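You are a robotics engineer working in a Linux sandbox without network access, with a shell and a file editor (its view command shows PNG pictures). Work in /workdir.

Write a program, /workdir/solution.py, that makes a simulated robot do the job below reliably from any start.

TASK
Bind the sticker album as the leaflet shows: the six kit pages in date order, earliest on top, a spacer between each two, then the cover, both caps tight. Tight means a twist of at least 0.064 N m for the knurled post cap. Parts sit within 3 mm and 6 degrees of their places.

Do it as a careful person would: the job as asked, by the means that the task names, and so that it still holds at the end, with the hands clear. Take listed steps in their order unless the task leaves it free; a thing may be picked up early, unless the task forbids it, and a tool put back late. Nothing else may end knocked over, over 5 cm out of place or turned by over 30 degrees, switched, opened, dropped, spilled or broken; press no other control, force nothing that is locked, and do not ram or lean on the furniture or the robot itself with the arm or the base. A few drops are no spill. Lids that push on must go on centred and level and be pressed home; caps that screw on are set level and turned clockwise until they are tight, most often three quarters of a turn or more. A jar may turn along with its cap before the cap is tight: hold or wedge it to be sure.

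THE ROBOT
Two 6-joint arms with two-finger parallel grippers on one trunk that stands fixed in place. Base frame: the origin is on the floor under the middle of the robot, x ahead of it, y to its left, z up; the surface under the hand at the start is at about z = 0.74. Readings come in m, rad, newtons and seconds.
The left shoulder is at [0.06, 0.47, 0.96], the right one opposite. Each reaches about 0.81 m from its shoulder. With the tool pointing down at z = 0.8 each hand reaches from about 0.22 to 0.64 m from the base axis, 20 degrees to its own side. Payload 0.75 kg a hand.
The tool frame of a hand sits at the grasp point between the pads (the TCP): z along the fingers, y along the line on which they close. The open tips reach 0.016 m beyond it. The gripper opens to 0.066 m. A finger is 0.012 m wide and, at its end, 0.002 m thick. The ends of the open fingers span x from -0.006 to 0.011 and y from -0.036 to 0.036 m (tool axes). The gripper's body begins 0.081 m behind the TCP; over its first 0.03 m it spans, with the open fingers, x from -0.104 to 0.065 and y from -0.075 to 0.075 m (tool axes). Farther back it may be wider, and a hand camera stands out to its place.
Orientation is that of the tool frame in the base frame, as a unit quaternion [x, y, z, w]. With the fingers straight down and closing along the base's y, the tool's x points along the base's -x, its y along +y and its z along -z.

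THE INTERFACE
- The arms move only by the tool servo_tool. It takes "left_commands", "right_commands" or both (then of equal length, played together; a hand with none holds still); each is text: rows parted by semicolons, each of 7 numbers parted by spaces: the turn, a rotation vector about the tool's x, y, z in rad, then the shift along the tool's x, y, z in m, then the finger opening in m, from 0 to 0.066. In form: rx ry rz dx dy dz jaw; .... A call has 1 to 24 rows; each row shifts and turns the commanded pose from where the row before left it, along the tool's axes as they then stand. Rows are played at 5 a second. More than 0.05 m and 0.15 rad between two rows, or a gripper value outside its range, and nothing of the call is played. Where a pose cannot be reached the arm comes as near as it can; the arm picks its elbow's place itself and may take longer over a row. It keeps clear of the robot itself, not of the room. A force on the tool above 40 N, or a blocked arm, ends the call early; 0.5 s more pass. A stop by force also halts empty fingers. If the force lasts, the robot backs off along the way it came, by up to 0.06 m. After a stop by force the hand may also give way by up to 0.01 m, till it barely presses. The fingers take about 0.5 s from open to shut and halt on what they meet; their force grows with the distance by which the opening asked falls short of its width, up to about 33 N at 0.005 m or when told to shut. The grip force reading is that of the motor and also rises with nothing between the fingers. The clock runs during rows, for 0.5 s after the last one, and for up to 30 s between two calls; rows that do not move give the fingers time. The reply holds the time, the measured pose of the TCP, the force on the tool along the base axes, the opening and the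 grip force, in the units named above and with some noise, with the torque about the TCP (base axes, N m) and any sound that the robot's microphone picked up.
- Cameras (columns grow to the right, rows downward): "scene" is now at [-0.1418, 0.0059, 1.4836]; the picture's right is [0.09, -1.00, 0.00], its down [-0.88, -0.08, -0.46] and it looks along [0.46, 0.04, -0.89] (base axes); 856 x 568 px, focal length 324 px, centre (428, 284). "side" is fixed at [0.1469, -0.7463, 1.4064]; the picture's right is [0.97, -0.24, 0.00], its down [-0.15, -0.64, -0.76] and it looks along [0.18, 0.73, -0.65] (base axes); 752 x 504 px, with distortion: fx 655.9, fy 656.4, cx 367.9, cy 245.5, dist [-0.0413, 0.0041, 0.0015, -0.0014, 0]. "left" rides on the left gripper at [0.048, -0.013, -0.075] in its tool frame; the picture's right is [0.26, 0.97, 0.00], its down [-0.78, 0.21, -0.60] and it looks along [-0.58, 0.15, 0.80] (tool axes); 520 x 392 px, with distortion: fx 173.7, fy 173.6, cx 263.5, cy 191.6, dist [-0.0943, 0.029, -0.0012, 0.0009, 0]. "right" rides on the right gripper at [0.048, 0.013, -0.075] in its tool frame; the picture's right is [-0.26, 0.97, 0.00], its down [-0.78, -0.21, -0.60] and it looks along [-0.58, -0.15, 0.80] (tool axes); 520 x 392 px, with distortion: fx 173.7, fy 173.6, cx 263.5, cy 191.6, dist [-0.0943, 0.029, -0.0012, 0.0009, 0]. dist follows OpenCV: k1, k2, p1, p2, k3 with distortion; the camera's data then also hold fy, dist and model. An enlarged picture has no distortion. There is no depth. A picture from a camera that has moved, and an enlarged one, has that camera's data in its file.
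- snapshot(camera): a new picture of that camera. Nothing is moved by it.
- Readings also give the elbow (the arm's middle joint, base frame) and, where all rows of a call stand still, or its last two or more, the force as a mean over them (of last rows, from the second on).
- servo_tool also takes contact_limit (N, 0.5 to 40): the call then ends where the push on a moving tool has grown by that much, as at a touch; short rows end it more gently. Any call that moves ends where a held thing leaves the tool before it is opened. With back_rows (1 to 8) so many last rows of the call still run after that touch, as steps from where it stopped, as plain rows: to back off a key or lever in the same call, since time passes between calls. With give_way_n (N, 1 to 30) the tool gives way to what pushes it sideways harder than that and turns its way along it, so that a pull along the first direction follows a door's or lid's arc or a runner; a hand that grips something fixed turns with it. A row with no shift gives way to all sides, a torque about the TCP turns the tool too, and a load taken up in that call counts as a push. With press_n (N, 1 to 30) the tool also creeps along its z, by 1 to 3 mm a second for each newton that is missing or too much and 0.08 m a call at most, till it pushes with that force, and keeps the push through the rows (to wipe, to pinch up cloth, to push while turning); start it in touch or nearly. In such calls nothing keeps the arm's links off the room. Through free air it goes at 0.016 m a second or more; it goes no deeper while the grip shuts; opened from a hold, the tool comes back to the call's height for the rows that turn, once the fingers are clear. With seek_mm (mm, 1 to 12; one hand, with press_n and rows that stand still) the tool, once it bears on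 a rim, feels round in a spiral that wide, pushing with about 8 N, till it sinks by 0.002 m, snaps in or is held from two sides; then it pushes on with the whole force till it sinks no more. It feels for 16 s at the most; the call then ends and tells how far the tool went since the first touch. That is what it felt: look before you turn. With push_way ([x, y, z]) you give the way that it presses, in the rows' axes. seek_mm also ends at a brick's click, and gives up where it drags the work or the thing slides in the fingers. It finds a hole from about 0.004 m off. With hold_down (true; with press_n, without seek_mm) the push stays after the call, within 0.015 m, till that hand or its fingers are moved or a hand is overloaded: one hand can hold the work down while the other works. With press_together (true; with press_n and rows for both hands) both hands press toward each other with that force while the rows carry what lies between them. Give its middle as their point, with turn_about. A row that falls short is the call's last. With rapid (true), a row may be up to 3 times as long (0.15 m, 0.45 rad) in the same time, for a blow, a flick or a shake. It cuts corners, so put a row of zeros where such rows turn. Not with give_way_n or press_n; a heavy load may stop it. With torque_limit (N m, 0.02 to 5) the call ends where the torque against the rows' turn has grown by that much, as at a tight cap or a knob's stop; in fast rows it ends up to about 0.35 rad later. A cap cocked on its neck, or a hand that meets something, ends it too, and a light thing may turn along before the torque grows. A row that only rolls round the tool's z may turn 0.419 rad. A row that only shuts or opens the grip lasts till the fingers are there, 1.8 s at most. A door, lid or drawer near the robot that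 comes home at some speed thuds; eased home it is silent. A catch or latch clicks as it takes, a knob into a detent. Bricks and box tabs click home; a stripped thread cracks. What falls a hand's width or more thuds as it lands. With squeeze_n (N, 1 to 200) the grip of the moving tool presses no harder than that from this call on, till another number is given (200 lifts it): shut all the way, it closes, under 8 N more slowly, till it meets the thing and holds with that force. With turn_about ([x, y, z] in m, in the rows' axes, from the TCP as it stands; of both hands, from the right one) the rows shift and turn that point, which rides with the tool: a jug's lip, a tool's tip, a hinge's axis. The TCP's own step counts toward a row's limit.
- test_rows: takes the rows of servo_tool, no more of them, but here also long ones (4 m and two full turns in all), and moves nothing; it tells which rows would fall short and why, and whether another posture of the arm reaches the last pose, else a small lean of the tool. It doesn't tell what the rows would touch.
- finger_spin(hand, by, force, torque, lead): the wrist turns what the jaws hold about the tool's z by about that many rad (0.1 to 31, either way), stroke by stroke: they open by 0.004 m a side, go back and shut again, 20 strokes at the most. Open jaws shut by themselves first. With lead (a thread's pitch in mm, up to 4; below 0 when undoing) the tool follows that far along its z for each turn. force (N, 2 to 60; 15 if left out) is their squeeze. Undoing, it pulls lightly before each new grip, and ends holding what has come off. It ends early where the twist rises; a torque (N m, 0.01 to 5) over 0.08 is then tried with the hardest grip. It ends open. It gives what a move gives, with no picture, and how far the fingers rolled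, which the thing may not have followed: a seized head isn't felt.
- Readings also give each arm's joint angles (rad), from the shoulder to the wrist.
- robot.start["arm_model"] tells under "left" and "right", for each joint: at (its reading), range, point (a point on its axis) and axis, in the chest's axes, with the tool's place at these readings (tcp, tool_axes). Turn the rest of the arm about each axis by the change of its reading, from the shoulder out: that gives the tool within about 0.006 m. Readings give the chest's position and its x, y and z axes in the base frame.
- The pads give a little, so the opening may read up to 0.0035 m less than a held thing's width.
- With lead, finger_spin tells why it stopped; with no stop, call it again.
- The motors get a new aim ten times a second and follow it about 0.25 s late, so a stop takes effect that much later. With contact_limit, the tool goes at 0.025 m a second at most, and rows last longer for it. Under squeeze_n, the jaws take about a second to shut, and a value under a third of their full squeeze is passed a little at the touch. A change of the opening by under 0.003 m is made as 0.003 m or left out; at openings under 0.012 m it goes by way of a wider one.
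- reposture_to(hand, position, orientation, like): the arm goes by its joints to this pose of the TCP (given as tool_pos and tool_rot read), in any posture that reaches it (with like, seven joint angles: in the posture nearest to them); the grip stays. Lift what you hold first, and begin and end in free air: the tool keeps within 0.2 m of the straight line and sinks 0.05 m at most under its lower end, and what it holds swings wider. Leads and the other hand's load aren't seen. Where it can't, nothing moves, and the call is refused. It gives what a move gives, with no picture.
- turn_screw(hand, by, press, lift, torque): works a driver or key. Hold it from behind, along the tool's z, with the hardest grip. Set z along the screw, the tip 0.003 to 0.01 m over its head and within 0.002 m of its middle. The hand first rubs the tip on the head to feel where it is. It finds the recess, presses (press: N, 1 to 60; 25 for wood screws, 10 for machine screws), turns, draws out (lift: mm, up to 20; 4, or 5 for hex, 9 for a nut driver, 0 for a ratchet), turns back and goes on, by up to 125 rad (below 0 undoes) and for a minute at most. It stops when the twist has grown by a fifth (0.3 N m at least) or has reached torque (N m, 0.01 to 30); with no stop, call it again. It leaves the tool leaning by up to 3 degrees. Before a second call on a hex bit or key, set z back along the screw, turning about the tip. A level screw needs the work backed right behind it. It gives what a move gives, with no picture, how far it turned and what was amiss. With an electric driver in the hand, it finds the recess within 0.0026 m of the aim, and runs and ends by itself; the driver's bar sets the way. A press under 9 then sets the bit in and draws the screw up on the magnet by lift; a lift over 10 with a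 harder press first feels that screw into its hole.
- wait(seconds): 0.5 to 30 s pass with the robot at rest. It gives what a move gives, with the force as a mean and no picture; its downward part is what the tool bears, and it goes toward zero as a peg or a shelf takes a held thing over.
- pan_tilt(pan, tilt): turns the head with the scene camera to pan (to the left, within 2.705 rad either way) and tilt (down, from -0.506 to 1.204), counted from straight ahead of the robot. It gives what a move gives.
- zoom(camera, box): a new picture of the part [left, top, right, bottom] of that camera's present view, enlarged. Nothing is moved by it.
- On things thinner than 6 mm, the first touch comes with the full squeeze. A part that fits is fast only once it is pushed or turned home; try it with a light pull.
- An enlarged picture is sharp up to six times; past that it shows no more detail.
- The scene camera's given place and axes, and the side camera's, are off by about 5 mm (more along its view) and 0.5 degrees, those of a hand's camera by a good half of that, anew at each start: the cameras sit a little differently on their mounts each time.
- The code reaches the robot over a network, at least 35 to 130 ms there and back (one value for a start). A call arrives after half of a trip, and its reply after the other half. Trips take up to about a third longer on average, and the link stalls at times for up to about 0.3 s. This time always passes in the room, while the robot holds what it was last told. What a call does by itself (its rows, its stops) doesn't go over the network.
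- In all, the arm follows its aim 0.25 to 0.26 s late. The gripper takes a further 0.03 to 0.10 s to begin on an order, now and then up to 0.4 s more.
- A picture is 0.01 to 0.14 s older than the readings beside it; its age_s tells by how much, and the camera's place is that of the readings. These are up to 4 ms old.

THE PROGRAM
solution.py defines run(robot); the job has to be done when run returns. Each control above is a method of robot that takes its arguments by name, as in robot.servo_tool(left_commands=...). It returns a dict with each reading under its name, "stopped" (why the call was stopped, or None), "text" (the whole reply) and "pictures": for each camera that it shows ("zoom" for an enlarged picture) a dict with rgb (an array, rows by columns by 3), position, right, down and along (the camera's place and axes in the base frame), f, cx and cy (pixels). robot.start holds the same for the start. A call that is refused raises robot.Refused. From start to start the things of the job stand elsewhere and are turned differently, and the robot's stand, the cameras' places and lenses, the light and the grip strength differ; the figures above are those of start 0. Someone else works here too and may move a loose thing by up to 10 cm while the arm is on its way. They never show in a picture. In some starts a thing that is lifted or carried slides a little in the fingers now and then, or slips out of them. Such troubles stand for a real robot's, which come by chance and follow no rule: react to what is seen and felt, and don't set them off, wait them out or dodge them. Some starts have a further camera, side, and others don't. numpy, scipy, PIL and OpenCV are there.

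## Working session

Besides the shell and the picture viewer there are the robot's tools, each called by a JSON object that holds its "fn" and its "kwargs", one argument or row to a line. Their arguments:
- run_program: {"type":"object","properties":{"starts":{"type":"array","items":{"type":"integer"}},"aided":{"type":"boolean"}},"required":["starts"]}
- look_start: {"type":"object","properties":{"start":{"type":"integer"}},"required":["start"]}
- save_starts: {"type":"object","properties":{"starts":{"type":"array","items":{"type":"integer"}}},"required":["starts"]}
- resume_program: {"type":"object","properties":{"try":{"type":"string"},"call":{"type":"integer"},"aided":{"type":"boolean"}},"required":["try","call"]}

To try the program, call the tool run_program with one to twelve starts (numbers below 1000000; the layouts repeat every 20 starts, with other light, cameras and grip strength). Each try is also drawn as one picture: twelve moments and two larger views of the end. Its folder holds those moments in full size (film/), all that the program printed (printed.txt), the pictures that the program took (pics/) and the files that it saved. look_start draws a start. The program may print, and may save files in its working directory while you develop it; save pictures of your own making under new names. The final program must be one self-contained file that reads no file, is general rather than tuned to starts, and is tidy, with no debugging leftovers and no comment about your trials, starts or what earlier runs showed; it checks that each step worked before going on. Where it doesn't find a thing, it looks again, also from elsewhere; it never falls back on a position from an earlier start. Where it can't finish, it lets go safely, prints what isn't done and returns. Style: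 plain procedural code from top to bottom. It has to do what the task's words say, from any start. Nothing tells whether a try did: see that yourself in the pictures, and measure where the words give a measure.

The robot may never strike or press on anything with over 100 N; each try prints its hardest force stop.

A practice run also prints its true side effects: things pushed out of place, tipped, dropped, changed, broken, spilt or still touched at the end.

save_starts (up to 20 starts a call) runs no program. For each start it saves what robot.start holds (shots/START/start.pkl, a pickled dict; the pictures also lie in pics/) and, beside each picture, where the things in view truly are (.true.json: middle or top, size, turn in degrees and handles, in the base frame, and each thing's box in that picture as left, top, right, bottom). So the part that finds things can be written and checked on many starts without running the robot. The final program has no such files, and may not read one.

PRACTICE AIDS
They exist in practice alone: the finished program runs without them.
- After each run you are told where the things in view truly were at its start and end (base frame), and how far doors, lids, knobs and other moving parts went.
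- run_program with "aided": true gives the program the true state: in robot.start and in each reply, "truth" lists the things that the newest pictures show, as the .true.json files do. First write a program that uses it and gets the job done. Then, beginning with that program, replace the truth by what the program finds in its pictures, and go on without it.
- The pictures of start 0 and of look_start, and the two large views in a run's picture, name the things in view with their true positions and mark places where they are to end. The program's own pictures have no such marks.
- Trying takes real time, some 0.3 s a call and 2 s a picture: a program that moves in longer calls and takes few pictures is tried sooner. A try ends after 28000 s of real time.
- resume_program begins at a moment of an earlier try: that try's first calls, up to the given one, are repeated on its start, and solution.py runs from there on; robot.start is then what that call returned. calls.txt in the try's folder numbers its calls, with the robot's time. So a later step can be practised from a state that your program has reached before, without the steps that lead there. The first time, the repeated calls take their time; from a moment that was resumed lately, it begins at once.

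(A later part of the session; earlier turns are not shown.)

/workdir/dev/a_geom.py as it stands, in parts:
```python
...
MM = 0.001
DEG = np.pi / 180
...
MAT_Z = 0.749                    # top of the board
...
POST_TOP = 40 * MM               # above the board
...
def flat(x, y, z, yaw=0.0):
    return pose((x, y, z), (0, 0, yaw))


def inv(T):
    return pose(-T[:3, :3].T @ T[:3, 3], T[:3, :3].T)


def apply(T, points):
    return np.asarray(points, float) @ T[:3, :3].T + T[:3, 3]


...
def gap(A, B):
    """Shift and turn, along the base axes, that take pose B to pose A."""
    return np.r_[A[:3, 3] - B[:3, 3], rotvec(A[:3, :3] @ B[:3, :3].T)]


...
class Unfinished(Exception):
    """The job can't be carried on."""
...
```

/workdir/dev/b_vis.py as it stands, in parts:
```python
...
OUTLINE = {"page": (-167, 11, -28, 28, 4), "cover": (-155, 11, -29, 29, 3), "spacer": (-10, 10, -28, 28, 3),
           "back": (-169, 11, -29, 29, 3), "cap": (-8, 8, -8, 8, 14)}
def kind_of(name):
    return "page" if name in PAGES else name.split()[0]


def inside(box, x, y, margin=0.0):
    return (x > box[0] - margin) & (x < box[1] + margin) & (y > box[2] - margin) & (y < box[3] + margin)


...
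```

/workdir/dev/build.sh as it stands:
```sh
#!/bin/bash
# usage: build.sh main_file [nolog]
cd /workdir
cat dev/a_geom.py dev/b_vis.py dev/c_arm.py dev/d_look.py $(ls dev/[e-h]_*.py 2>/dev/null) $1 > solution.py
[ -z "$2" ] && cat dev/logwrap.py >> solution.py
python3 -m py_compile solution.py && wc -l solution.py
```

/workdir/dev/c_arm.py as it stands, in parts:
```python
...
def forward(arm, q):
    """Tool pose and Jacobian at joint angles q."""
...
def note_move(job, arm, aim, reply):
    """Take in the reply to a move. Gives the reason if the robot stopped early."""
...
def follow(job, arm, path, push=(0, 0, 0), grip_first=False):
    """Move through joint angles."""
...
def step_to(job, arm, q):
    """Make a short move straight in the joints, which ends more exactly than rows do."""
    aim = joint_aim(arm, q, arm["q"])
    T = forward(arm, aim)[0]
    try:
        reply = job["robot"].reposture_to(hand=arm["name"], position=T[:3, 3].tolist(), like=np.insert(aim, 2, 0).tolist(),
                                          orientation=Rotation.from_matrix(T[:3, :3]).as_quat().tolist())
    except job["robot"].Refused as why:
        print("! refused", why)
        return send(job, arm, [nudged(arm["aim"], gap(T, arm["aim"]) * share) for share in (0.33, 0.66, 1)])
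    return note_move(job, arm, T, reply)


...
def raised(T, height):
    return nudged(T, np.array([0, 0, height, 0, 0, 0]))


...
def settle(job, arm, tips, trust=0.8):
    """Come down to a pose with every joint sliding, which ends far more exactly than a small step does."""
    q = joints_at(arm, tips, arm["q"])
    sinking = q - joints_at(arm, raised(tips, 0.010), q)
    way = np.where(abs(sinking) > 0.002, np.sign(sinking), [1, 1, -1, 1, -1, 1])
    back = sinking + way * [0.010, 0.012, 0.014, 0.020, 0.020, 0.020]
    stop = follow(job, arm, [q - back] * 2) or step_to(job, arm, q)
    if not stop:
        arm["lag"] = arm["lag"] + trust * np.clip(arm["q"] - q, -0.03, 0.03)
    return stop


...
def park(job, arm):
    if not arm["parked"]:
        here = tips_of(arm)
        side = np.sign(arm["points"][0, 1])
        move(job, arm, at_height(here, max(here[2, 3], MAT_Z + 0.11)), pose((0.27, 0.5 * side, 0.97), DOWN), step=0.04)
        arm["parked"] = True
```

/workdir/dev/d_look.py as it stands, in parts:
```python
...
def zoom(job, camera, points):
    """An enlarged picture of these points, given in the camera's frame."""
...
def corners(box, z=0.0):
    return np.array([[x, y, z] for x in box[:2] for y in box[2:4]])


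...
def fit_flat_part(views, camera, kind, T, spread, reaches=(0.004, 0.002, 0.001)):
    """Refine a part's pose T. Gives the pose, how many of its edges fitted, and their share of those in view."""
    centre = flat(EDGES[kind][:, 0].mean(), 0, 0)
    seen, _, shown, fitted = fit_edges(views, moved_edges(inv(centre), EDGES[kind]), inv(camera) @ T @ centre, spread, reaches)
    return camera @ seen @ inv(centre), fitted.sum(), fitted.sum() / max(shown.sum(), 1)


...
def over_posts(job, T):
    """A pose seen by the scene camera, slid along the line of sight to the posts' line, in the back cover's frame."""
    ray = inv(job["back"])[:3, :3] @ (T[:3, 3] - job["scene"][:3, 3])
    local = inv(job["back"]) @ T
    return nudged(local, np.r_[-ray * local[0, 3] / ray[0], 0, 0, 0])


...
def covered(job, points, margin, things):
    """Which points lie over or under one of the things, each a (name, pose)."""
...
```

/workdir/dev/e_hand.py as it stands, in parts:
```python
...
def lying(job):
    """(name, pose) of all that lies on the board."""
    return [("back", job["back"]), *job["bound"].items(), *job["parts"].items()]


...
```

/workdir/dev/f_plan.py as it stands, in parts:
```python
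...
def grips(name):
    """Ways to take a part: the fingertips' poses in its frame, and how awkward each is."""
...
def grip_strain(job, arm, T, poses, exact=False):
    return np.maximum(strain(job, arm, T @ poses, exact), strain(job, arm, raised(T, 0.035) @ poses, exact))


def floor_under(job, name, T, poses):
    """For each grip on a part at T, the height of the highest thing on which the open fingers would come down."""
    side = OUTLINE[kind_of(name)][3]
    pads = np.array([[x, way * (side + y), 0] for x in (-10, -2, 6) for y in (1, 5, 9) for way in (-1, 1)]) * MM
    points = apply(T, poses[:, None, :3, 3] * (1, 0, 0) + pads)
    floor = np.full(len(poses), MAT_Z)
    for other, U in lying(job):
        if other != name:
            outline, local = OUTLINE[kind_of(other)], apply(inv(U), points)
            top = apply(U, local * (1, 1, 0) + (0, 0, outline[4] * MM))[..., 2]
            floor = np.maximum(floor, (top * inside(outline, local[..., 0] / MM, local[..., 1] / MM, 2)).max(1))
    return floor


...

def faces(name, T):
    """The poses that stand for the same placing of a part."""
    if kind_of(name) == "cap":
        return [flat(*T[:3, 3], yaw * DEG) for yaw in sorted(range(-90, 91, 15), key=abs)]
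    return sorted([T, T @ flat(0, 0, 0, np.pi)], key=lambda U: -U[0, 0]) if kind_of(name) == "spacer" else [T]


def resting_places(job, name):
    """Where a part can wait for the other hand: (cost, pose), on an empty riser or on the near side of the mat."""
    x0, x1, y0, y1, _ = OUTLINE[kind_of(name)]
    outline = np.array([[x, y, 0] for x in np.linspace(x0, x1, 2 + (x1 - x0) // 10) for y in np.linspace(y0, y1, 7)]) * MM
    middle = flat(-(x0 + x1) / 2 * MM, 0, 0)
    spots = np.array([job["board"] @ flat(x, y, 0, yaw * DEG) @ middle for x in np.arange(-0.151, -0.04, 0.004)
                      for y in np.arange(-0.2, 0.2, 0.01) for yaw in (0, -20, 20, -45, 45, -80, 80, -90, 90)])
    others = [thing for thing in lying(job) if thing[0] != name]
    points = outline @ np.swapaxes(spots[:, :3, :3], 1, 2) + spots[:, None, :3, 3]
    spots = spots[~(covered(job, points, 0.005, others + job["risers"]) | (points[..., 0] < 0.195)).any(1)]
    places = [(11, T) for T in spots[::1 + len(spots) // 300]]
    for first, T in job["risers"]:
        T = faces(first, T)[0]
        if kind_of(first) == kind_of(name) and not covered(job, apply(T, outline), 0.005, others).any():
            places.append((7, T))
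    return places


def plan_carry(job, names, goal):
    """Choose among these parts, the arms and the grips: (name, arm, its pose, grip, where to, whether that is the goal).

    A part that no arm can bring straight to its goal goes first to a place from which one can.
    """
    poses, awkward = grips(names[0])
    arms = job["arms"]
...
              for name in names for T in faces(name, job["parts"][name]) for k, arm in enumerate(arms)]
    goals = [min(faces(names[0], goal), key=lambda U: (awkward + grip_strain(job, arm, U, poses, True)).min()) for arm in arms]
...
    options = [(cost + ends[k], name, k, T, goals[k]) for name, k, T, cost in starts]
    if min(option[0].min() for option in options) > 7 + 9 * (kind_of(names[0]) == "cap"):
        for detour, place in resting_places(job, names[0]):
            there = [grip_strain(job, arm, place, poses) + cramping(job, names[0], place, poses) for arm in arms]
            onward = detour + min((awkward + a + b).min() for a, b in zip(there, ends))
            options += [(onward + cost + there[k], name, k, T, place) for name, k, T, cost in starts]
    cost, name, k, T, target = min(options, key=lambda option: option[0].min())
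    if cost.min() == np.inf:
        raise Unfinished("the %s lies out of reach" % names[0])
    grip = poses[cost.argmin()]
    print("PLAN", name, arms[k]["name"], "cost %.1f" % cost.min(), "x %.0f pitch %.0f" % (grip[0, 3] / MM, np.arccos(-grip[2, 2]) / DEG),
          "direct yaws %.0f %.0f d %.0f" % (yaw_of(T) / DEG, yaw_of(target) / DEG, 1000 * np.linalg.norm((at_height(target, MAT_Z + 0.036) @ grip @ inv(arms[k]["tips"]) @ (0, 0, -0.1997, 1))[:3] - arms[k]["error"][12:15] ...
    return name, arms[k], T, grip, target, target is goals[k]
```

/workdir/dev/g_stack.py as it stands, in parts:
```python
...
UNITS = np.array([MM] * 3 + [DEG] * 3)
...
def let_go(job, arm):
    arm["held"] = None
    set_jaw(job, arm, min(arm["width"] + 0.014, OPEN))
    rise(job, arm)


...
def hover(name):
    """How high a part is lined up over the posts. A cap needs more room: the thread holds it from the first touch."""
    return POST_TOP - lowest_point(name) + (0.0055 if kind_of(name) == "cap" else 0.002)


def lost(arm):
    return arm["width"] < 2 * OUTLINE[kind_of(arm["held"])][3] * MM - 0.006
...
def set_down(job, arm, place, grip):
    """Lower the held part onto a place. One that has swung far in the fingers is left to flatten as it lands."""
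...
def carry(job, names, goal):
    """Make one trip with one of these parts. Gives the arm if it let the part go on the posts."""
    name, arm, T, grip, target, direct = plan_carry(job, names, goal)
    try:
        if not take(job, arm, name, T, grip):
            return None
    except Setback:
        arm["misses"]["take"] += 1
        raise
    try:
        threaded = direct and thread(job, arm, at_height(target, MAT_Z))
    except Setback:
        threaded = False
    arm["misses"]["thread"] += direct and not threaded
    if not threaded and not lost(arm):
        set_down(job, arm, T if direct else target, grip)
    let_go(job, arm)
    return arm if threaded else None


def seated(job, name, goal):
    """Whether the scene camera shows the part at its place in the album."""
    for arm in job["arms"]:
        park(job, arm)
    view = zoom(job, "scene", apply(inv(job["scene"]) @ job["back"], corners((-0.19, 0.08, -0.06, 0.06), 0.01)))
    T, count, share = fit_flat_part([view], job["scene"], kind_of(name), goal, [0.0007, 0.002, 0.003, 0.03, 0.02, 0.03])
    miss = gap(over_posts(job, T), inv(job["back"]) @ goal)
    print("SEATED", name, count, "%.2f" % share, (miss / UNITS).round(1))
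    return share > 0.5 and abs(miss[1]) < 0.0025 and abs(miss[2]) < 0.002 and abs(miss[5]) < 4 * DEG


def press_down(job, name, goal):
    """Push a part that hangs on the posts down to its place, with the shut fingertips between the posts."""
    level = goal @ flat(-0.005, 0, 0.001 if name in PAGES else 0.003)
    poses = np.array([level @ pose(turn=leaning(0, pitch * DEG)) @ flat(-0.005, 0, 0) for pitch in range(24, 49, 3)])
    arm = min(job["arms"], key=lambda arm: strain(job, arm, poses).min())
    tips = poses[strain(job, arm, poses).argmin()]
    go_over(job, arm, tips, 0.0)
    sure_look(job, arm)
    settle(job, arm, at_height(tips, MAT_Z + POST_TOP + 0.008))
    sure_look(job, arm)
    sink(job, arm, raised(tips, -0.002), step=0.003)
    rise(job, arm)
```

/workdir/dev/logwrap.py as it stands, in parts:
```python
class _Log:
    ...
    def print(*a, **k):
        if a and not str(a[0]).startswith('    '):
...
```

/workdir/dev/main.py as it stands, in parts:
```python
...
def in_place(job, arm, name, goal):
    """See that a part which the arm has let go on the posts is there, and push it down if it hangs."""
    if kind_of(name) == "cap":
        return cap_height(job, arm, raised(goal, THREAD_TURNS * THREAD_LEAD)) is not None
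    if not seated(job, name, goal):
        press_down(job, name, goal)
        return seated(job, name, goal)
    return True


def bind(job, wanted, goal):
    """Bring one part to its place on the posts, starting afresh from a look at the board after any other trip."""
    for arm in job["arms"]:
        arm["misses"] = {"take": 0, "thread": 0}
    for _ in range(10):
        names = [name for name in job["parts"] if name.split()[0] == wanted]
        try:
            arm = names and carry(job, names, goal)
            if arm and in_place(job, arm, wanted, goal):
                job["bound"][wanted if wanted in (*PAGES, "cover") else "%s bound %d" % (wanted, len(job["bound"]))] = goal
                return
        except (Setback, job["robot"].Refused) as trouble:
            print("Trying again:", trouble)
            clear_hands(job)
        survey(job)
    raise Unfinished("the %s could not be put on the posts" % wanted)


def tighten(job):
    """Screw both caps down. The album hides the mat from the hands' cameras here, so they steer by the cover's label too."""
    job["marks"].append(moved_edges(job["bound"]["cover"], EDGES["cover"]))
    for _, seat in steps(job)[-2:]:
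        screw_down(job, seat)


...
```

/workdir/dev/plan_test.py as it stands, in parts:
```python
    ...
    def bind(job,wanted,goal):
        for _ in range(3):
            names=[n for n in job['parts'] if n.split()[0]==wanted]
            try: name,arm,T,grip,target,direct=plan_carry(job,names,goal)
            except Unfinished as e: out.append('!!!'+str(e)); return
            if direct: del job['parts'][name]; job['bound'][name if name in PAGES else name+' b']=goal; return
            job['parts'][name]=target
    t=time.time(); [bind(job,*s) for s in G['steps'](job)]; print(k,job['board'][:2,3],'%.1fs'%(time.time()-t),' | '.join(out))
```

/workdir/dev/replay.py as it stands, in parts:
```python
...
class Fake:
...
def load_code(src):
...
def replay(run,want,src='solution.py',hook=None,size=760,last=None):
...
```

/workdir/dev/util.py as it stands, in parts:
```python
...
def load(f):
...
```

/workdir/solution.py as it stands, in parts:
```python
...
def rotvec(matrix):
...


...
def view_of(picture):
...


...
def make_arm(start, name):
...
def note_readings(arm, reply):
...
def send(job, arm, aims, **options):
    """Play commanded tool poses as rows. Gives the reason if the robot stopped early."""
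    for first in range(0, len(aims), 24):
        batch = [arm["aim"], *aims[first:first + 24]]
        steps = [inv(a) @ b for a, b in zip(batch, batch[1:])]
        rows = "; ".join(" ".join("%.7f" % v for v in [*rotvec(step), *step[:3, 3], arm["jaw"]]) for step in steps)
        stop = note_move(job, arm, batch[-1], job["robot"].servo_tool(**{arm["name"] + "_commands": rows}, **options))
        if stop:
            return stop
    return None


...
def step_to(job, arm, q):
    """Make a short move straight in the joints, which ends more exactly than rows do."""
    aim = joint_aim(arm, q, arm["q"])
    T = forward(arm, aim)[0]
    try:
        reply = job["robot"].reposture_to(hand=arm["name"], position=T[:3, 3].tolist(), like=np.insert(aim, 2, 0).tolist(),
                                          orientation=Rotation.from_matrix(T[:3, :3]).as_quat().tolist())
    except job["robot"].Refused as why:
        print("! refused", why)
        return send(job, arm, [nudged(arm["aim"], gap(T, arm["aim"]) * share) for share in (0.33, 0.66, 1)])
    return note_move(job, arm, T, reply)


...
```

```bash
cd /workdir
python3 - <<'EOF'
p='dev/c_arm.py'; s=open(p).read()
s=s.replace('''    stop = follow(job, arm, [q - back] * 2) or step_to(job, arm, q)
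''','''    climb = forward(arm, q)[1][2]
    back[1] += min(0.011 + climb @ back, 0.0) * 0 - max(0.011 + climb @ back, 0.0) / climb[1]
    lifted = arm["q"].copy()
    lifted[1] = min(lifted[1], q[1] - back[1])
    stop = follow(job, arm, [lifted, q - back, q - back]) or step_to(job, arm, q)
'''.replace('min(0.011 + climb @ back, 0.0) * 0 - max','-max'))
s=s.replace("back[1] += -max(","back[1] -= max(")
s=s.replace('''    """Come down to a pose with every joint sliding, which ends far more exactly than a small step does."""''','''    """Come down to a pose with every joint sliding, which ends far more exactly than a small step does.

    In backing off for this the shoulder goes first, so that the hand doesn't dip.
    """''')
s=s.replace('''    return note_move(job, arm, T, reply)
''','''    return note_move(job, arm, T, reply) or note_move(job, arm, T, job["robot"].wait(seconds=0.5))
''')
open(p,'w').write(s)

p='dev/f_plan.py'; s=open(p).read()
a=s.index('def floor_under('); b=s.index('def faces(')
s=s[:a]+'''def floor_under(job, name, T, poses, margin=2):
    """For each grip on a part at T, the height of the highest thing on which the open fingers would come down."""
    side = OUTLINE[kind_of(name)][3]
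    pads = np.array([[x, way * (side + y), 0] for x in (-10, -2, 6) for y in (1, 5, 9) for way in (-1, 1)]) * MM
    points = apply(T, poses[:, None, :3, 3] * (1, 0, 0) + pads)
    floor = np.full(len(poses), MAT_Z)
    for other, U in lying(job):
        if other != name:
            outline, local = OUTLINE[kind_of(other)], apply(inv(U), points)
            top = apply(U, local * (1, 1, 0) + (0, 0, outline[4] * MM))[..., 2]
            floor = np.maximum(floor, (top * inside(outline, local[..., 0] / MM, local[..., 1] / MM, margin)).max(1))
    return floor


def cramping(job, name, T, poses, margin=2):
    """For each grip: much if something is in the fingers' way, some if leaning fingertips can't get below a thin part."""
    room = apply(T, poses[:, :3, 3] * (1, 0, 0))[:, 2] - floor_under(job, name, T, poses, margin)
    lean = np.maximum(np.arccos(-poses[:, 2, 2]) - 30 * DEG, 0) / (3 * DEG)
    return 40.0 * (room < -0.002) + lean ** 2 * (room < 0.003) * (kind_of(name) != "cap")


'''+s[b:]
a=s.index('def resting_places('); b=s.index('    cost, name, k, T, target = min(')
s=s[:a]+'''def resting_places(job, names):
    """Where such a part can wait for another grip: (cost, pose, the part that lies there now), on a riser or on the mat."""
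    kind = kind_of(names[0])
    x0, x1, y0, y1, _ = OUTLINE[kind]
    outline = np.array([[x, y, 0] for x in np.linspace(x0, x1, 2 + (x1 - x0) // 10) for y in np.linspace(y0, y1, 7)]) * MM
    middle = flat(-(x0 + x1) / 2 * MM, 0, 0)
    spots = np.array([job["board"] @ flat(x, y, 0, yaw * DEG) @ middle for x in np.arange(-0.151, -0.04, 0.004)
                      for y in np.arange(-0.2, 0.2, 0.01) for yaw in (0, -20, 20, -45, 45, -80, 80, -90, 90)])
    others = [thing for thing in lying(job) if [thing[0]] != names]
    points = outline @ np.swapaxes(spots[:, :3, :3], 1, 2) + spots[:, None, :3, 3]
    spots = spots[~(covered(job, points, 0.005, others + job["risers"]) | (points[..., 0] < 0.195)).any(1)]
    places = [(11, T, None) for T in spots[::1 + len(spots) // 300]]
    for first, T in job["risers"]:
        if kind_of(first) == kind:
            for yaw in range(-60, 61, 10) if kind == "spacer" else (0,):
                place = faces(first, T)[0] @ flat(0, 0, 0, yaw * DEG)
                there = [thing[0] for thing in others if covered(job, apply(place, outline), 0.005, [thing]).any()]
                if len(there) < 2:
                    places.append((7 + abs(yaw) / 40, place, (there or [None])[0]))
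    return places


def plan_carry(job, names, goal):
    """Choose among these parts, the arms and the grips: (name, arm, its pose, grip, where to, whether that is the goal).

    A part that no arm can bring straight to its goal goes first to a place from which one can.
    """
    poses, awkward = grips(names[0])
    arms = job["arms"]
    starts = [(name, k, T, awkward + grip_strain(job, arm, T, poses) + cramping(job, name, T, poses) + 8 * arm["misses"]["take"])
              for name in names for T in faces(name, job["parts"][name]) for k, arm in enumerate(arms)]
    goals = [min(faces(names[0], goal), key=lambda U: (awkward + grip_strain(job, arm, U, poses, True)).min()) for arm in arms]
    ends = [grip_strain(job, arm, U, poses, True) + 4 * arm["misses"]["thread"] for arm, U in zip(arms, goals)]
    options = [(cost + ends[k], name, k, T, goals[k]) for name, k, T, cost in starts]
    if min(option[0].min() for option in options) > 7 + 9 * (kind_of(names[0]) == "cap"):
        for detour, place, owner in resting_places(job, names):
            tight = cramping(job, owner or (names[0] if len(names) == 1 else kind_of(names[0])), place, poses, 6)
            there = [grip_strain(job, arm, place, poses) + tight for arm in arms]
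            onward = detour + min((awkward + a + b).min() for a, b in zip(there, ends))
            options += [(onward + cost + there[k], name, k, T, place) for name, k, T, cost in starts if owner in (None, name)]
'''+s[b:]
open(p,'w').write(s)

p='dev/g_stack.py'; s=open(p).read()
s=s.replace('''else 0.002)


def lost''','''else 0.0025)


def lost''')
s=s.replace('''    """Make one trip with one of these parts. Gives the arm if it let the part go on the posts."""''','''    """Make one trip with one of these parts. Gives the arm if the part may now be on the posts."""''')
s=s.replace('''    if not threaded and not lost(arm):
        set_down(job, arm, T if direct else target, grip)
    let_go(job, arm)
    return arm if threaded else None''','''    gone = threaded or lost(arm)
    if not gone:
        set_down(job, arm, T if direct else target, grip)
    let_go(job, arm)
    return arm if gone else None''')
a=s.index('def seated('); b=s.index('def press_down(')
s=s[:a]+'''def height_on_posts(job, name, goal):
    """How far above its place the scene camera shows the part on the posts, or None if it isn't on them."""
    for arm in job["arms"]:
        park(job, arm)
    view = zoom(job, "scene", apply(inv(job["scene"]) @ job["back"], corners((-0.19, 0.08, -0.06, 0.06), 0.01)))
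    for height in np.arange(0, MAT_Z + POST_TOP + 0.003 - goal[2, 3], 0.004):
        T, count, share = fit_flat_part([view], job["scene"], kind_of(name), raised(goal, height), [0.0007, 0.002, 0.003, 0.03, 0.03, 0.03])
        miss = gap(over_posts(job, T), inv(job["back"]) @ goal)
        print("SEATED", name, height, count, "%.2f" % share, (miss / UNITS).round(1))
        if share > 0.55 and abs(miss[1]) < 0.0025 and miss[2] > -0.002 and abs(miss[5]) < 4 * DEG:
            return miss[2]
    return None


'''+s[b:]
open(p,'w').write(s)

p='dev/main.py'; s=open(p).read()
s=s.replace('''    if not seated(job, name, goal):
        press_down(job, name, goal)
        return seated(job, name, goal)
    return True
''','''    for _ in range(3):
        height = height_on_posts(job, name, goal)
        if height is None or height < 0.002:
            return height is not None
        press_down(job, name, goal)
    raise Unfinished("the %s hangs on the posts" % name)
''')
s=s.replace("for _ in range(10):","for _ in range(12):")
open(p,'w').write(s)
EOF
sed -n '/^def settle/,/^def set_jaw/p' dev/c_arm.py; sed -e 's/^        tighten(job)$/        pass/' dev/main.py > tmp/m.py; dev/build.sh tmp/m.py; python3 dev/plan_test.py 18 14 2 2>&1 | tr '|' '\n' | grep "^ s[0-9]\|^[0-9]" | tr '\n' '|'
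```

```text
def settle(job, arm, tips, trust=0.8):
    """Come down to a pose with every joint sliding, which ends far more exactly than a small step does.

    In backing off for this the shoulder goes first, so that the hand doesn't dip.
    """
    q = joints_at(arm, tips, arm["q"])
    sinking = q - joints_at(arm, raised(tips, 0.010), q)
    way = np.where(abs(sinking) > 0.002, np.sign(sinking), [1, 1, -1, 1, -1, 1])
    back = sinking + way * [0.010, 0.012, 0.014, 0.020, 0.020, 0.020]
    climb = forward(arm, q)[1][2]
    back[1] -= max(0.011 + climb @ back, 0.0) / climb[1]
    lifted = arm["q"].copy()
    lifted[1] = min(lifted[1], q[1] - back[1])
    stop = follow(job, arm, [lifted, q - back, q - back]) or step_to(job, arm, q)
    if not stop:
        arm["lag"] = arm["lag"] + trust * np.clip(arm["q"] - q, -0.03, 0.03)
    return stop


def set_jaw(job, arm, opening, **options):
1598 solution.py
18 [0.49 0.08] 13.3s green L c3.6 x -100 p24  yaws 0 0 d 573 | s3 R c31.0 x 0 p9 (([-0.1  , -0.21 ,  0.008]), -20) | s3 L c22.9 x -3 p48  yaws -20 0 d 589 | s4 R c30.0 x 0 p9 (([-0.1  , -0.21 ,  0.008]), -20) | s4 L c22.1 x -3 p48  yaws -20 0 d 589 | s2 L c29.7 x 0 p9 (([-0.1  ,  0.12 ,  0.008]), 30) | s2 L c21.4 x -3 p48  yaws 30 0 d 589 | s0 L c29.2 x 0 p6 (([-0.1  ,  0.12 ,  0.008]), 30) | s0 L c21.0 x -3 p48  yaws 30 0 d 589 | s1 L c28.9 x 0 p9 (([-0.1  ,  0.12 ,  0.008]), 30) | s1 L c20.6 x -3 p48  yaws 30 0 d 589 |14 [0.44 0.03] 10.5s green L c5.8 x -115 p24  yaws 0 0 d 575 | s4 R c20.4 x 0 p9 (([-0.1  , -0.3  ,  0.008]), -60) | s4 R c11.0 x -3 p45  yaws -60 0 d 579 | s3 R c20.1 x 0 p9 (([-0.1  , -0.3  ,  0.008]), -60) | s3 R c10.6 x -3 p45  yaws -60 0 d 579 | s2 L c22.8 x 0 p9 (([-0.1  ,  0.12 ,  0.008]), 50) | s2 R c13.6 x -3 p42  yaws 50 0 d 584 | s1 L c22.6 x 0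 p9 (([-0.1  ,  0.12 ,  0.008]), 50) | s1 R c13.4 x -3 p42  yaws 50 0 d 584 | s0 L c22.4 x 0 p6 (([-0.1  ,  0.12 ,  0.008]), 50) | s0 R c13.2 x -3 p42  yaws 50 0 d 584 |2 [0.44 0.08] 6.9s green L c1.0 x -85 p18  yaws 0 0 d 565 | s0 L c14.8 x 0 p3 (([-0.1  ,  0.3  ,  0.008]), 60) | s0 L c5.6 x 0 p39  yaws 60 0 d 574 | s1 L c14.7 x 0 p6 (([-0.1  ,  0.3  ,  0.008]), 60) | s1 L c5.6 x 0 p39  yaws 60 0 d 574 | s2 L c14.7 x 0 p9 (([-0.1  ,  0.3  ,  0.008]), 60) | s2 L c5.5 x 0 p39  yaws 60 0 d 574 | s3 R c15.2 x 0 p9 (([-0.1  , -0.21 ,  0.008]), -40) | s3 L c6.2 x 0 p39  yaws -40 0 d 574 | s4 R c15.1 x 0 p9 (([-0.1  , -0.21 ,  0.008]), -40) | s4 L c6.2 x 0 p39  yaws -40 0 d 574 |
```

```bash
cd /workdir; python3 - <<'EOF'
p='dev/g_stack.py'; s=open(p).read()
a=s.index('def height_on_posts('); b=s.index('def press_down(')
s=s[:a]+'''def seated(job, name, goal):
    """Whether the scene camera shows the part at its place in the album."""
    for arm in job["arms"]:
        park(job, arm)
    view = zoom(job, "scene", apply(inv(job["scene"]) @ job["back"], corners((-0.19, 0.08, -0.06, 0.06), 0.01)))
    T, count, share = fit_flat_part([view], job["scene"], kind_of(name), goal, [0.0007, 0.002, 0.003, 0.03, 0.02, 0.03])
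    miss = gap(over_posts(job, T), inv(job["back"]) @ goal)
    print("SEATED", name, count, "%.2f" % share, (miss / UNITS).round(1))
    return share > 0.5 and abs(miss[1]) < 0.0025 and abs(miss[2]) < 0.002 and abs(miss[5]) < 4 * DEG


'''+s[b:]
open(p,'w').write(s)
p='dev/main.py'; s=open(p).read()
a=s.index('    for _ in range(3):\n        height = height_on_posts'); b=s.index('def bind(')
s=s[:a]+'''    if not seated(job, name, goal):
        press_down(job, name, goal)
        return seated(job, name, goal)
    return True


'''+s[b:]
open(p,'w').write(s)
EOF
cat > tmp/short.py <<'EOF'

_steps = steps


def steps(job):
    return _steps(job)[:6]
EOF
sed -e 's/^        tighten(job)$/        pass/' -e 's/in range(12)/in range(4)/' dev/main.py > tmp/m.py; cat tmp/short.py >> tmp/m.py; dev/build.sh tmp/m.py
```

```text
1599 solution.py
```

{"fn": "run_program", "kwargs": {
  "starts": [18,14],
  "aided": true
}}

```text
start 18: the program ran to its end; ended at 493 s after 410 calls; force stops 0; side effects: none; picture: runs/026_start18/film.png
truly, at the start (base frame, m): green winter kit page middle [0.541, 0.3, 0.759], turned -90.0 degrees; spacer strip middle [0.39, 0.38, 0.758], turned -90.0 degrees; purple moon kit page middle [0.541, -0.14, 0.759], turned -90.0 degrees; spacer strip middle [0.39, 0.29, 0.758], turned -90.0 degrees; orange pumpkin kit page middle [0.541, 0.124, 0.759], turned -90.0 degrees; spacer strip middle [0.39, 0.2, 0.758], turned -90.0 degrees; brown acorn kit page middle [0.541, 0.388, 0.759], turned -90.0 degrees; spacer strip middle [0.39, -0.13, 0.758], turned -90.0 degrees; blue school kit page middle [0.541, -0.228, 0.759], turned -90.0 degrees; spacer strip middle [0.39, -0.22, 0.758], turned -90.0 degrees; red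 apple kit page middle [0.541, 0.212, 0.759], turned -90.0 degrees; album front cover middle [0.547, -0.052, 0.757], turned -90.0 degrees; knurled post cap middle [0.385, 0.071, 0.756], turned 90.0 degrees; knurled post cap middle [0.385, 0.001, 0.756], turned 90.0 degrees; album board middle [0.49, 0.08, 0.748], turned -90.0 degrees; album back cover middle [0.54, 0.036, 0.769], turned -90.0 degrees
truly, at the end (base frame, m): green winter kit page middle [0.541, 0.037, 0.754], turned -91.0 degrees; spacer strip middle [0.39, 0.38, 0.758], turned -90.0 degrees; purple moon kit page middle [0.541, 0.037, 0.758], turned -90.0 degrees; spacer strip middle [0.39, 0.29, 0.758], turned -90.0 degrees; orange pumpkin kit page middle [0.541, 0.036, 0.762], turned -90.0 degrees; spacer strip middle [0.618, 0.036, 0.763], turned -91.0 degrees; brown acorn kit page middle [0.541, 0.388, 0.759], turned -90.0 degrees; spacer strip middle [0.618, 0.036, 0.755], turned -90.0 degrees; blue school kit page middle [0.541, -0.228, 0.759], turned -90.0 degrees; spacer strip middle [0.618, 0.037, 0.759], turned -90.0 degrees; red apple kit page middle [0.541, 0.212, 0.759], turned -90.0 degrees; album front cover middle [0.547, -0.052, 0.757], turned -90.0 degrees; knurled post cap middle [0.385, 0.071, 0.756], turned 90.0 degrees; knurled post cap middle [0.385, 0.001, 0.756], turned 90.0 degrees
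410 Done: the album is bound.

start 14: the program ran to its end; ended at 414 s after 369 calls; force stops 0; side effects: none; picture: runs/026_start14/film.png
truly, at the start (base frame, m): green winter kit page middle [0.491, 0.25, 0.759], turned -90.0 degrees; spacer strip middle [0.34, 0.33, 0.758], turned -90.0 degrees; purple moon kit page middle [0.491, -0.19, 0.759], turned -90.0 degrees; spacer strip middle [0.34, 0.24, 0.758], turned -90.0 degrees; orange pumpkin kit page middle [0.491, 0.074, 0.759], turned -90.0 degrees; spacer strip middle [0.34, 0.15, 0.758], turned -90.0 degrees; brown acorn kit page middle [0.491, 0.338, 0.759], turned -90.0 degrees; spacer strip middle [0.34, -0.18, 0.758], turned -90.0 degrees; blue school kit page middle [0.491, -0.278, 0.759], turned -90.0 degrees; spacer strip middle [0.34, -0.27, 0.758], turned -90.0 degrees; red apple kit page middle [0.491, 0.162, 0.759], turned -90.0 degrees; album front cover middle [0.497, -0.102, 0.757], turned -90.0 degrees; knurled post cap middle [0.364, 0.012, 0.756], turned -49.0 degrees; knurled post cap middle [0.349, -0.05, 0.756], turned -134.0 degrees; album board middle [0.44, 0.03, 0.748], turned -90.0 degrees; album back cover middle [0.49, -0.014, 0.769], turned -90.0 degrees
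truly, at the end (base frame, m): green winter kit page middle [0.491, -0.014, 0.754], turned -90.0 degrees; spacer strip middle [0.34, 0.33, 0.758], turned -90.0 degrees; purple moon kit page middle [0.491, -0.014, 0.758], turned -90.0 degrees; spacer strip middle [0.34, 0.24, 0.758], turned -90.0 degrees; orange pumpkin kit page middle [0.491, -0.014, 0.762], turned -90.0 degrees; spacer strip middle [0.569, -0.014, 0.763], turned -90.0 degrees; brown acorn kit page middle [0.491, 0.338, 0.759], turned -90.0 degrees; spacer strip middle [0.568, -0.014, 0.759], turned -90.0 degrees; blue school kit page middle [0.491, -0.278, 0.759], turned -90.0 degrees; spacer strip middle [0.569, -0.014, 0.755], turned -90.0 degrees; red apple kit page middle [0.491, 0.162, 0.759], turned -90.0 degrees; album front cover middle [0.497, -0.102, 0.757], turned -90.0 degrees; knurled post cap middle [0.364, 0.012, 0.756], turned -49.0 degrees; knurled post cap middle [0.349, -0.05, 0.756], turned -134.0 degrees
369 Done: the album is bound.
```

```bash
cd /workdir; for r in 026_start18 026_start14; do grep  "PLAN\|TAP\|SEATED\|width 0\|stopp\|Trying\|refus\|lined" runs/$r/debug.txt | cut -c1-125 | sed 's/   */ /g' | awk '/lined/{printf "%s;", substr($0,index($0,$3)); next}{print ""; printf "%s", $0}' ; done
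```

```text
 14 [13 s, real 31] PLAN green left cost 3.6 x -100 pitch 24 direct yaws -0 -0 d 575False [-0.1 -0.1 -0.9 0.1 0.1 -0.1];True [-0. 0.3 -0.8 0.2 0.1 0. ];
 38 TAP green 0 0.0045 [-0.4 0.2 35.1 0.2 0.2 0.1] [-0.5 0.3 35.4 0.3 0. 0. ] [ 0.7 -0.1 1.1]
 42 SEATED green 54 1.00 [ 0. -0.4 0.1 -0.1 0. -0.5]
 42 [53 s, real 102] PLAN spacer 1 right cost 26.5 x 0 pitch 9 (array([-0.1 , -0.21, 0.01]), -20)
 72 [85 s, real 180] PLAN spacer 0 left cost 18.4 x -3 pitch 48 direct yaws -20 -0 d 585
 90 [115 s, real 235] PLAN spacer 0 left cost 18.0 x -3 pitch 48 direct yaws -20 -0 d 585
 108 [144 s, real 286] PLAN spacer 0 left cost 18.1 x -3 pitch 48 direct yaws -19 -0 d 585False [ 0.1 -0. 0.5 0.1 -0.2 0. ];True [-0. 0.2 0.3 0.1 -0.1 0.1];
 138 TAP spacer 0 0 0.0045 [ 0.1 -0.7 35.2 -0. -0.2 0.2] [ 0.1 -0.2 35. 0.1 -0.2 0.1] [-3.2 3.7 2.1]
 142 SEATED spacer 34 0.85 [ 0. -0.3 -0.3 0.1 -0.2 0. ]
 142 [187 s, real 344] PLAN purple right cost 13.9 x -70 pitch 12 (array([-0.04, -0.13, 0. ]), 0)
 172 [224 s, real 420] PLAN purple left cost 2.6 x -85 pitch 27 direct yaws -0 -0 d 573False [-0.3 -1. 0.5 -0.2 -0.3 -0.1];False [ 0.4 0.5 0.5 -0. -0. 0.1];False [-0.2 -0.2 -0.7 0.1 0.1 -0.1];True [-0.2 0.3 -0.4 0.2 0. -0.1];
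 202 TAP purple 0 0.0045 [-0.6 0.7 33.6 0.5 0.2 -0. ] [-0.6 0.8 37. 0.6 -2. -0.1] [-1.8 2.8 0.3]
 205 TAP purple 0 0.0065 [-0.4 0.2 36.7 0.3 -2.1 -0. ] [-0.5 0.3 36.6 0.4 -2.1 -0.1] [ 0.5 -1.2 1.9]
 209 SEATED purple 54 1.00 [ 0. 0.5 -0.1 -0.2 -0. 0.2]
 209 [273 s, real 503] PLAN spacer 0 right cost 25.2 x 0 pitch 9 (array([-0.1 , -0.21, 0.01]), -20)
 239 [302 s, real 574] PLAN spacer 0 left cost 17.1 x -3 pitch 48 direct yaws -20 -0 d 585False [ 1.8 -1.4 3.1 -0.4 -0.6 0.1];False [ 0.3 0.3 -0. 0.1 0.1 0.1];True [-0.1 0.6 -0. 0.3 0.1 0.2];
 271 TAP spacer 0 0 0.0045 [ 0.1 -1.1 35.9 0. 0. -0.1] [-0.1 -0.7 36. 0.1 -0. -0. ] [-1.1 1. 0.7]
 275 SEATED spacer 33 0.82 [-0. 0.2 -0.2 0.4 -0.9 -0.1]
 275 [348 s, real 660] PLAN orange left cost 2.4 x -85 pitch 27 direct yaws -0 -0 d 573False [-0.4 0.2 -0.5 0.1 -0.4 -0.1];True [-0.6 0.4 -0.8 0.1 -0.3 -0.1];False [ 1. -0.8 2.4 -0.2 -0.4 0.1];False [-0.3 0.2 -0.7 -0. 0.2 0.1];True [-0.5 0.7 -0.6 0. 0.1 0.2];False [ 1.6 -2.7 3.9 -0.5 -0.6 -0.2];False [ 0.8 -1.1 3.2 -0.1 -0.3 0.1];False [-0.8 1.5 -2.5 0.1 0.3 -0.1];False [-0.6 0.9 -1.3 0.1 0.3 0.2];False [ 1. -1. 2. -0.1 -0.1 0.1];False [-0.8 0.6 -1.3 0.3 0. -0.1];True [-0.9 1.1 -1.5 0.4 0. -0.2];False [-0.6 0.4 -1.2 0.1 0.1 0.1];True [-0.5 1.1 -1.3 0.2 0.1 0.1];
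 329 TAP orange 0 0.0045 [-0.6 0.7 34.1 0.3 0.1 -0. ] [-0.6 1. 34. 0.4 0.1 -0. ] [-0.4 0.7 0.5]
 333 SEATED orange 54 1.00 [ 0. -0.2 0.3 -0. 0. -0.3]
 333 [410 s, real 758] PLAN spacer 1 left cost 25.1 x 0 pitch 9 (array([-0.1 , 0.12, 0.01]), 30)
 363 [439 s, real 813] PLAN spacer 0 left cost 16.6 x -3 pitch 48 direct yaws 30 -0 d 585False [-0.2 0.7 -1.2 0.1 0.1 0.1];False [-0.1 -0.7 -0.5 -0.1 -0. -0.1];False [-0. 0.8 -0.3 0.3 0.1 -0.3];False [ 0.2 -0.6 0.1 -0. -0.3 -0.2];True [ 0. -0.2 0.1 0.1 -0.2 -0.1];
 406 TAP spacer 0 0 0.0045 [-0.2 -0.5 35.2 0.1 -0. -0.1] [-0.5 -0. 35.3 0.2 -0.1 -0. ] [-4.5 5.2 1.3]
 410 SEATED spacer 34 0.85 [ 0. 0.3 -0.3 0.2 -0.3 -0.3]
 14 [13 s, real 31] PLAN green left cost 5.0 x -115 pitch 21 direct yaws 0 0 d 576False [-0.3 0.2 -1.1 -0.1 -0.2 0.1];True [-0.4 -0. -1.4 -0.1 -0.2 0. ];False [-0.3 -0.1 -0.9 -0.2 0.3 -0. ];True [-0.7 -0.5 -1. -0.3 0.2 -0.1];False [-0.1 -0.5 -0.9 -0.3 0.2 -0.1];True [-0.7 -0.7 -1. -0.3 0.1 -0.1];False [-0.5 0.7 -2.6 0.2 0.2 0.3];False [ 0.3 -0.1 0.3 0.2 -0.2 -0.1];True [-0.2 -0.6 0.1 0.1 -0.2 -0.2];
 62 TAP green 0 0.0045 [-0.4 0.2 34.5 0.3 0. -0.1] [-0.9 -0. 34.1 0.3 0. -0.1] [0. 0.7 0.7]
 66 SEATED green 54 1.00 [ 0. 0. 0.2 0.1 0.1 -0.3]
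 66 [76 s, real 145] PLAN spacer 4 right cost 19.8 x 0 pitch 6 (array([-0.1 , -0.3 , 0.01]), -60)
 101 [112 s, real 230] PLAN spacer 0 right cost 9.0 x 0 pitch 45 direct yaws -59 0 d 575False [-0.6 0.3 -1.8 -0.1 0. -0.2];False [-0. 0. -0.1 0.1 -0.4 0.1];True [-0.5 0. -0.4 0. -0.4 0.3];False [ 0.2 -0.3 -0.2 -0.1 0.2 -0.2];True [-0.4 -0.4 -0.5 -0.1 0.2 -0.1];
 139 TAP spacer 0 0 0.0045 [ 0.4 0.3 35.6 -0.1 0.1 -0.2] [-0.3 0. 35.3 -0.1 0.2 0.1] [-4. -5. 1.8]
 143 SEATED spacer 34 0.85 [ 0. 0.5 -0.1 -0.2 0. 0.1]
 143 [160 s, real 315] PLAN purple right cost 1.4 x -85 pitch 21 direct yaws 0 0 d 571False [-0.8 -0.5 -1.2 -0. 0. -0. ];False [1.2 1.6 1.5 0.5 0. 0.3];False [-1.1 -0.9 -1.9 -0.4 0.3 0. ];False [ 0. 0.1 0.2 -0.2 0. 0.2];True [-0.6 0.2 -0.2 -0.1 0. 0.3];
 175 TAP purple 0 0.0045 [-0.9 -0.3 34.2 -0.2 0.1 0.3] [-1.1 -0.3 34.3 -0.2 0.1 0.3] [-2. -2.9 0.8]
 179 SEATED purple 54 1.00 [ 0. 0. 0.6 -0. 0.1 -0.1]
 179 [201 s, real 376] PLAN spacer 1 right cost 18.6 x 0 pitch 9 (array([-0.1 , -0.3 , 0.01]), -60)
 209 [232 s, real 447] PLAN spacer 0 right cost 9.2 x -3 pitch 45 direct yaws -59 0 d 575False [ 0.8 1.6 2.5 0.4 -0.2 0. ];False [-0.9 -1.4 -0.8 -0.3 0.4 -0.2];False [-0.3 -0.7 -0.5 -0.2 0.3 -0.1];False [-0.6 -0.5 -0.6 0.3 0.1 -0. ];True [-1. -0.6 -0.9 0.1 0.1 -0.1];False [-0. -0.3 -0.5 -0.3 0.2 -0.2];True [-0.6 -0.6 -0.9 -0.2 0.2 -0.1];
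 257 TAP spacer 0 0 0.0045 [ 0.2 0.3 35.6 -0.2 0.2 -0.1] [-0.4 0.2 35.2 -0.1 0.2 0.1] [-4. -4.3 1.3]
 261 SEATED spacer 32 0.80 [ 0. 0.2 -0.3 -0.3 -0. 0.2]
 261 [291 s, real 561] PLAN orange left cost 3.9 x -100 pitch 30 direct yaws 0 0 d 574False [ 0.1 0.6 0.1 0.2 -0.3 0.2];False [-0.2 -0.4 -0. -0.1 -0. 0. ];True [-0.6 -0.5 0.5 -0.4 -0.5 -0. ];False [-0.6 0.2 -1.6 0.1 0.2 -0.1];False [ 0.1 0.5 -0.1 -0.2 -0. 0.1];True [-0.3 0.6 -0.7 -0.2 -0. 0.1];
 294 TAP orange 0 0.0045 [-0.4 0.8 34.9 0.1 0.1 0. ] [-0.9 0.4 34.1 0. 0.1 -0.1] [ 0.2 -0.2 1.2]
 298 SEATED orange 54 1.00 [ 0. -0.1 0.6 0. 0.1 0.2]
 298 [332 s, real 640] PLAN spacer 2 left cost 21.2 x 0 pitch 9 (array([-0.1 , 0.12, 0.01]), 60)
 328 [364 s, real 713] PLAN spacer 0 right cost 11.4 x -3 pitch 42 direct yaws 60 0 d 581False [-0.4 -0.2 -0.1 0.1 -0.2 -0.1];False [ 0. -0.6 -0.6 -0.2 0.2 0.2];True [-0.7 -0.6 -0.8 -0.2 0.3 0.2];False [0.3 0.2 0.1 0.2 0.3 0.1];True [-0.5 0. -0.4 0.1 0.3 0.1];
 365 TAP spacer 0 0 0.0045 [ 0.4 0.9 36.1 0.2 0.3 0.1] [-0.2 0.6 35.4 0.2 0.2 0.3] [-3.6 -5.1 1.3]
 369 SEATED spacer 33 0.82 [ 0. 0.2 0.1 -0.3 -0.2 0.2]
```

```bash
cd /workdir; cat dev/util.py | head -40; cat > dev/an20.py <<'EOF'
import sys,pickle,json; sys.path.insert(0,'dev')
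import replay,util; globals().update(replay.load_code('solution.py'))
np.set_printoptions(linewidth=200,suppress=True,precision=2)
F=replay.Fake(sys.argv[1])
import inspect; print(inspect.getsource(replay.Fake))
EOF
python3 dev/an20.py 026_start14
```

```text
import json, numpy as np, cv2, glob, pickle
from PIL import Image
from scipy.spatial.transform import Rotation as Rot
def load(f):
    f=f.replace('.png','').replace('.json','')
    d=json.load(open(f+'.json'))
    for k in ('position','right','down','along','dist'):
        if k in d: d[k]=np.array(d[k],float)
    d['rgb']=np.array(Image.open(f+'.png').convert('RGB'))
    return d
def camR(p): 
    R=np.array([p['right'],p['down'],p['along']]).T
    u,s,vt=np.linalg.svd(R); return u@vt
def proj(p,X,R=None,t=None):
    R=camR(p) if R is None else R; t=p['position'] if t is None else t
    c=(np.asarray(X,float)-t)@R
    x,y=c[...,0]/c[...,2],c[...,1]/c[...,2]
    if 'dist' in p:
        k1,k2,p1,p2,k3=p['dist']; r=x*x+y*y; g=1+r*(k1+r*(k2+r*k3))
        x,y=x*g+2*p1*x*y+p2*(r+2*x*x), y*g+p1*(r+2*y*y)+2*p2*x*y
    return np.stack([p['f']*x+p['cx'],p.get('fy',p['f'])*y+p['cy']],-1)
def ortho(p,x0,x1,y0,y1,z,res,R=None,t=None):
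    xs=np.arange(x1,x0,-res); ys=np.arange(y1,y0,-res)
    X=np.stack(np.broadcast_arrays(xs[:,None],ys[None,:],z),-1)
    uv=proj(p,X,R,t).astype(np.float32)-0.5
    return cv2.remap(p['rgb'],uv[...,0],uv[...,1],cv2.INTER_LINEAR)
def sheet(ims,cols,path,scale=1):
    ims=[Image.fromarray(m) if isinstance(m,np.ndarray) else Image.open(m).convert('RGB') for m in ims]
    if scale!=1: ims=[m.resize((int(m.size[0]*scale),int(m.size[1]*scale)),Image.LANCZOS) for m in ims]
    w=max(m.size[0] for m in ims);h=max(m.size[1] for m in ims)
    W=Image.new('RGB',(w*cols,h*((len(ims)+cols-1)//cols)))
    for i,m in enumerate(ims): W.paste(m,((i%cols)*w,(i//cols)*h))
    W.save(path)
def grid(im,x1,y1,res,x0,y0,step=0.01):
    im=im.copy()
    for x in np.arange(np.ceil(x0/step)*step,x1,step):
        r=int((x1-x)/res); cv2.line(im,(0,r),(8,r),(255,255,0)); cv2.putText(im,'%d'%round(x*1000),(10,r+4),0,0.35,(255,255,0))
    for y in np.arange(np.ceil(y0/step)*step,y1,step):
        c=int((y1-y)/res); cv2.line(im,(c,0),(c,8),(255,255,0)); cv2.putText(im,'%d'%round(y*1000),(c-12,20),0,0.35,(255,255,0))
    return im
class Fake:
    class Refused(Exception): pass
    def __init__(s,run,last=10**9):
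        s.start,L=pickle.load(open(f'runs/{run}/log.pkl','rb')); s.L=[e for e in L if e[1]!='note']; s.i=0; s.last=last
        fs=util.piclist(run); s.files={}
        if os.path.exists(f'runs/{run}/pics/000_left.png'): s.start['pictures']={n:util.load(f'runs/{run}/pics/000_{n}.png') for n in ('left','right','scene')}
        else: fs=fs[len(fs)-sum(e[1] in('snapshot','zoom') for e in s.L):]
        for e in s.L:
            if e[1] in('snapshot','zoom') and fs: s.files[e[0]]=fs.pop(0)
        s.num=0
    def note(s,*a): pass
    def __getattr__(s,name):
        def g(**kw):
            j=s.i
            while j<len(s.L) and s.L[j][1]!=name: j+=1
            if j>=len(s.L): raise End()
            if j!=s.i: print('!! skipped',j-s.i,'calls to reach',name)
            e=s.L[j]; s.i=j+1; r=dict(e[3]); r['pictures']={}
            if e[0] in s.files:
                f=s.files[e[0]]; s.num=int(os.path.basename(f).split('_')[0])
                if s.num>s.last: raise End()
                p=util.load(f); p['num']=s.num; r['pictures']={'zoom' if name=='zoom' else kw['camera']:p}
            return r
        return g
```

```bash
cd /workdir; cat > dev/an20.py <<'EOF'
import sys,pickle,json; sys.path.insert(0,'dev')
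import replay,util; globals().update(replay.load_code('solution.py'))
np.set_printoptions(linewidth=200,suppress=True,precision=2)
for run in sys.argv[1:]:
    F=replay.Fake(run); arms={n:make_arm(F.start,n) for n in('left','right')}
    D={n:[] for n in arms}; C={n:[] for n in arms}; prev=None
    for n,call,kw,r in F.L:
        if 'left_tool_pos' in r:
            for k,a in arms.items():
                old=a['read']; note_readings(a,r)
                if call=='wait' and hand==k: C[k].append(gap(a['read'],old)/UNITS)
        if call=='reposture_to': hand=kw['hand']
        if call=='snapshot' and kw['camera'] in arms and prev in('wait','servo_tool'):
            d=json.load(open(F.files[n].replace('.png','.json'))); d['rgb']=np.zeros((2,2,3)); a=arms[kw['camera']]
            T=inv(a['read'])@view_of(d)['read']@inv(a['mount'])
            D[kw['camera']].append(np.r_[T[:3,3],rotvec(T),prev=='wait']/np.r_[UNITS,1])
        prev=call
    for k in arms:
        d=np.array(D[k]); 
        for w in (0,1): print(run,k,'wait' if w else 'rows',(d[:,6]==w).sum(),'mean',d[d[:,6]==w,:6].mean(0),'sd',d[d[:,6]==w,:6].std(0))
        print('   creep',np.mean(C[k],0),np.std(C[k],0))
print(d); print(json.load(open(F.files[n].replace('.png','.json'))))
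EOF
python3 dev/an20.py 026_start14 026_start18 | cut -c1-600 | awk 'NR<=12||/position/'
```

```text
026_start14 left rows 9 mean [ 0.38 -0.59  0.24  0.1  -0.03  0.03] sd [0.16 0.41 0.33 0.04 0.05 0.05]
026_start14 left wait 16 mean [ 0.46 -0.24  0.14  0.06 -0.01  0.02] sd [0.22 0.19 0.18 0.05 0.04 0.04]
   creep [-0.25 -0.05 -1.16  0.07 -0.03 -0.07] [0.39 0.42 0.83 0.12 0.1  0.11]
026_start14 right rows 18 mean [ 0.4   0.18  0.04 -0.04 -0.02 -0.05] sd [0.41 0.32 0.3  0.06 0.06 0.07]
026_start14 right wait 25 mean [ 0.54 -0.03 -0.09 -0.05  0.01 -0.08] sd [0.33 0.2  0.18 0.05 0.05 0.04]
   creep [ 0.02  0.41 -0.57  0.03 -0.04  0.05] [0.36 0.59 0.67 0.13 0.09 0.11]
026_start18 left rows 25 mean [ 0.1   0.12  0.17 -0.09  0.01  0.05] sd [0.34 0.33 0.32 0.07 0.07 0.06]
026_start18 left wait 33 mean [ 0.17  0.35 -0.03 -0.08 -0.01  0.06] sd [0.16 0.18 0.24 0.06 0.05 0.05]
   creep [-0.04 -0.28 -0.61 -0.   -0.04 -0.07] [0.37 0.47 0.75 0.12 0.13 0.1 ]
026_start18 right rows 9 mean [ 0.24  0.44 -0.06  0.   -0.07  0.03] sd [0.21 0.28 0.29 0.05 0.04 0.07]
026_start18 right wait 7 mean [ 0.43  0.21 -0.21 -0.02 -0.03  0.  ] sd [0.16 0.08 0.12 0.03 0.07 0.04]
   creep [-0.25 -0.1  -0.9  -0.01 -0.01  0.02] [0.33 0.26 0.62 0.04 0.1  0.04]
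{'position': [-0.1304, -0.0001, 1.4957], 'right': [-0.0017, -1.0, 0.0], 'down': [-0.7952, 0.0014, -0.6063], 'along': [0.6063, -0.001, -0.7952], 'f': 2861.0, 'cx': 568.2, 'cy': 589.0, 'age_s': 0.038}
```

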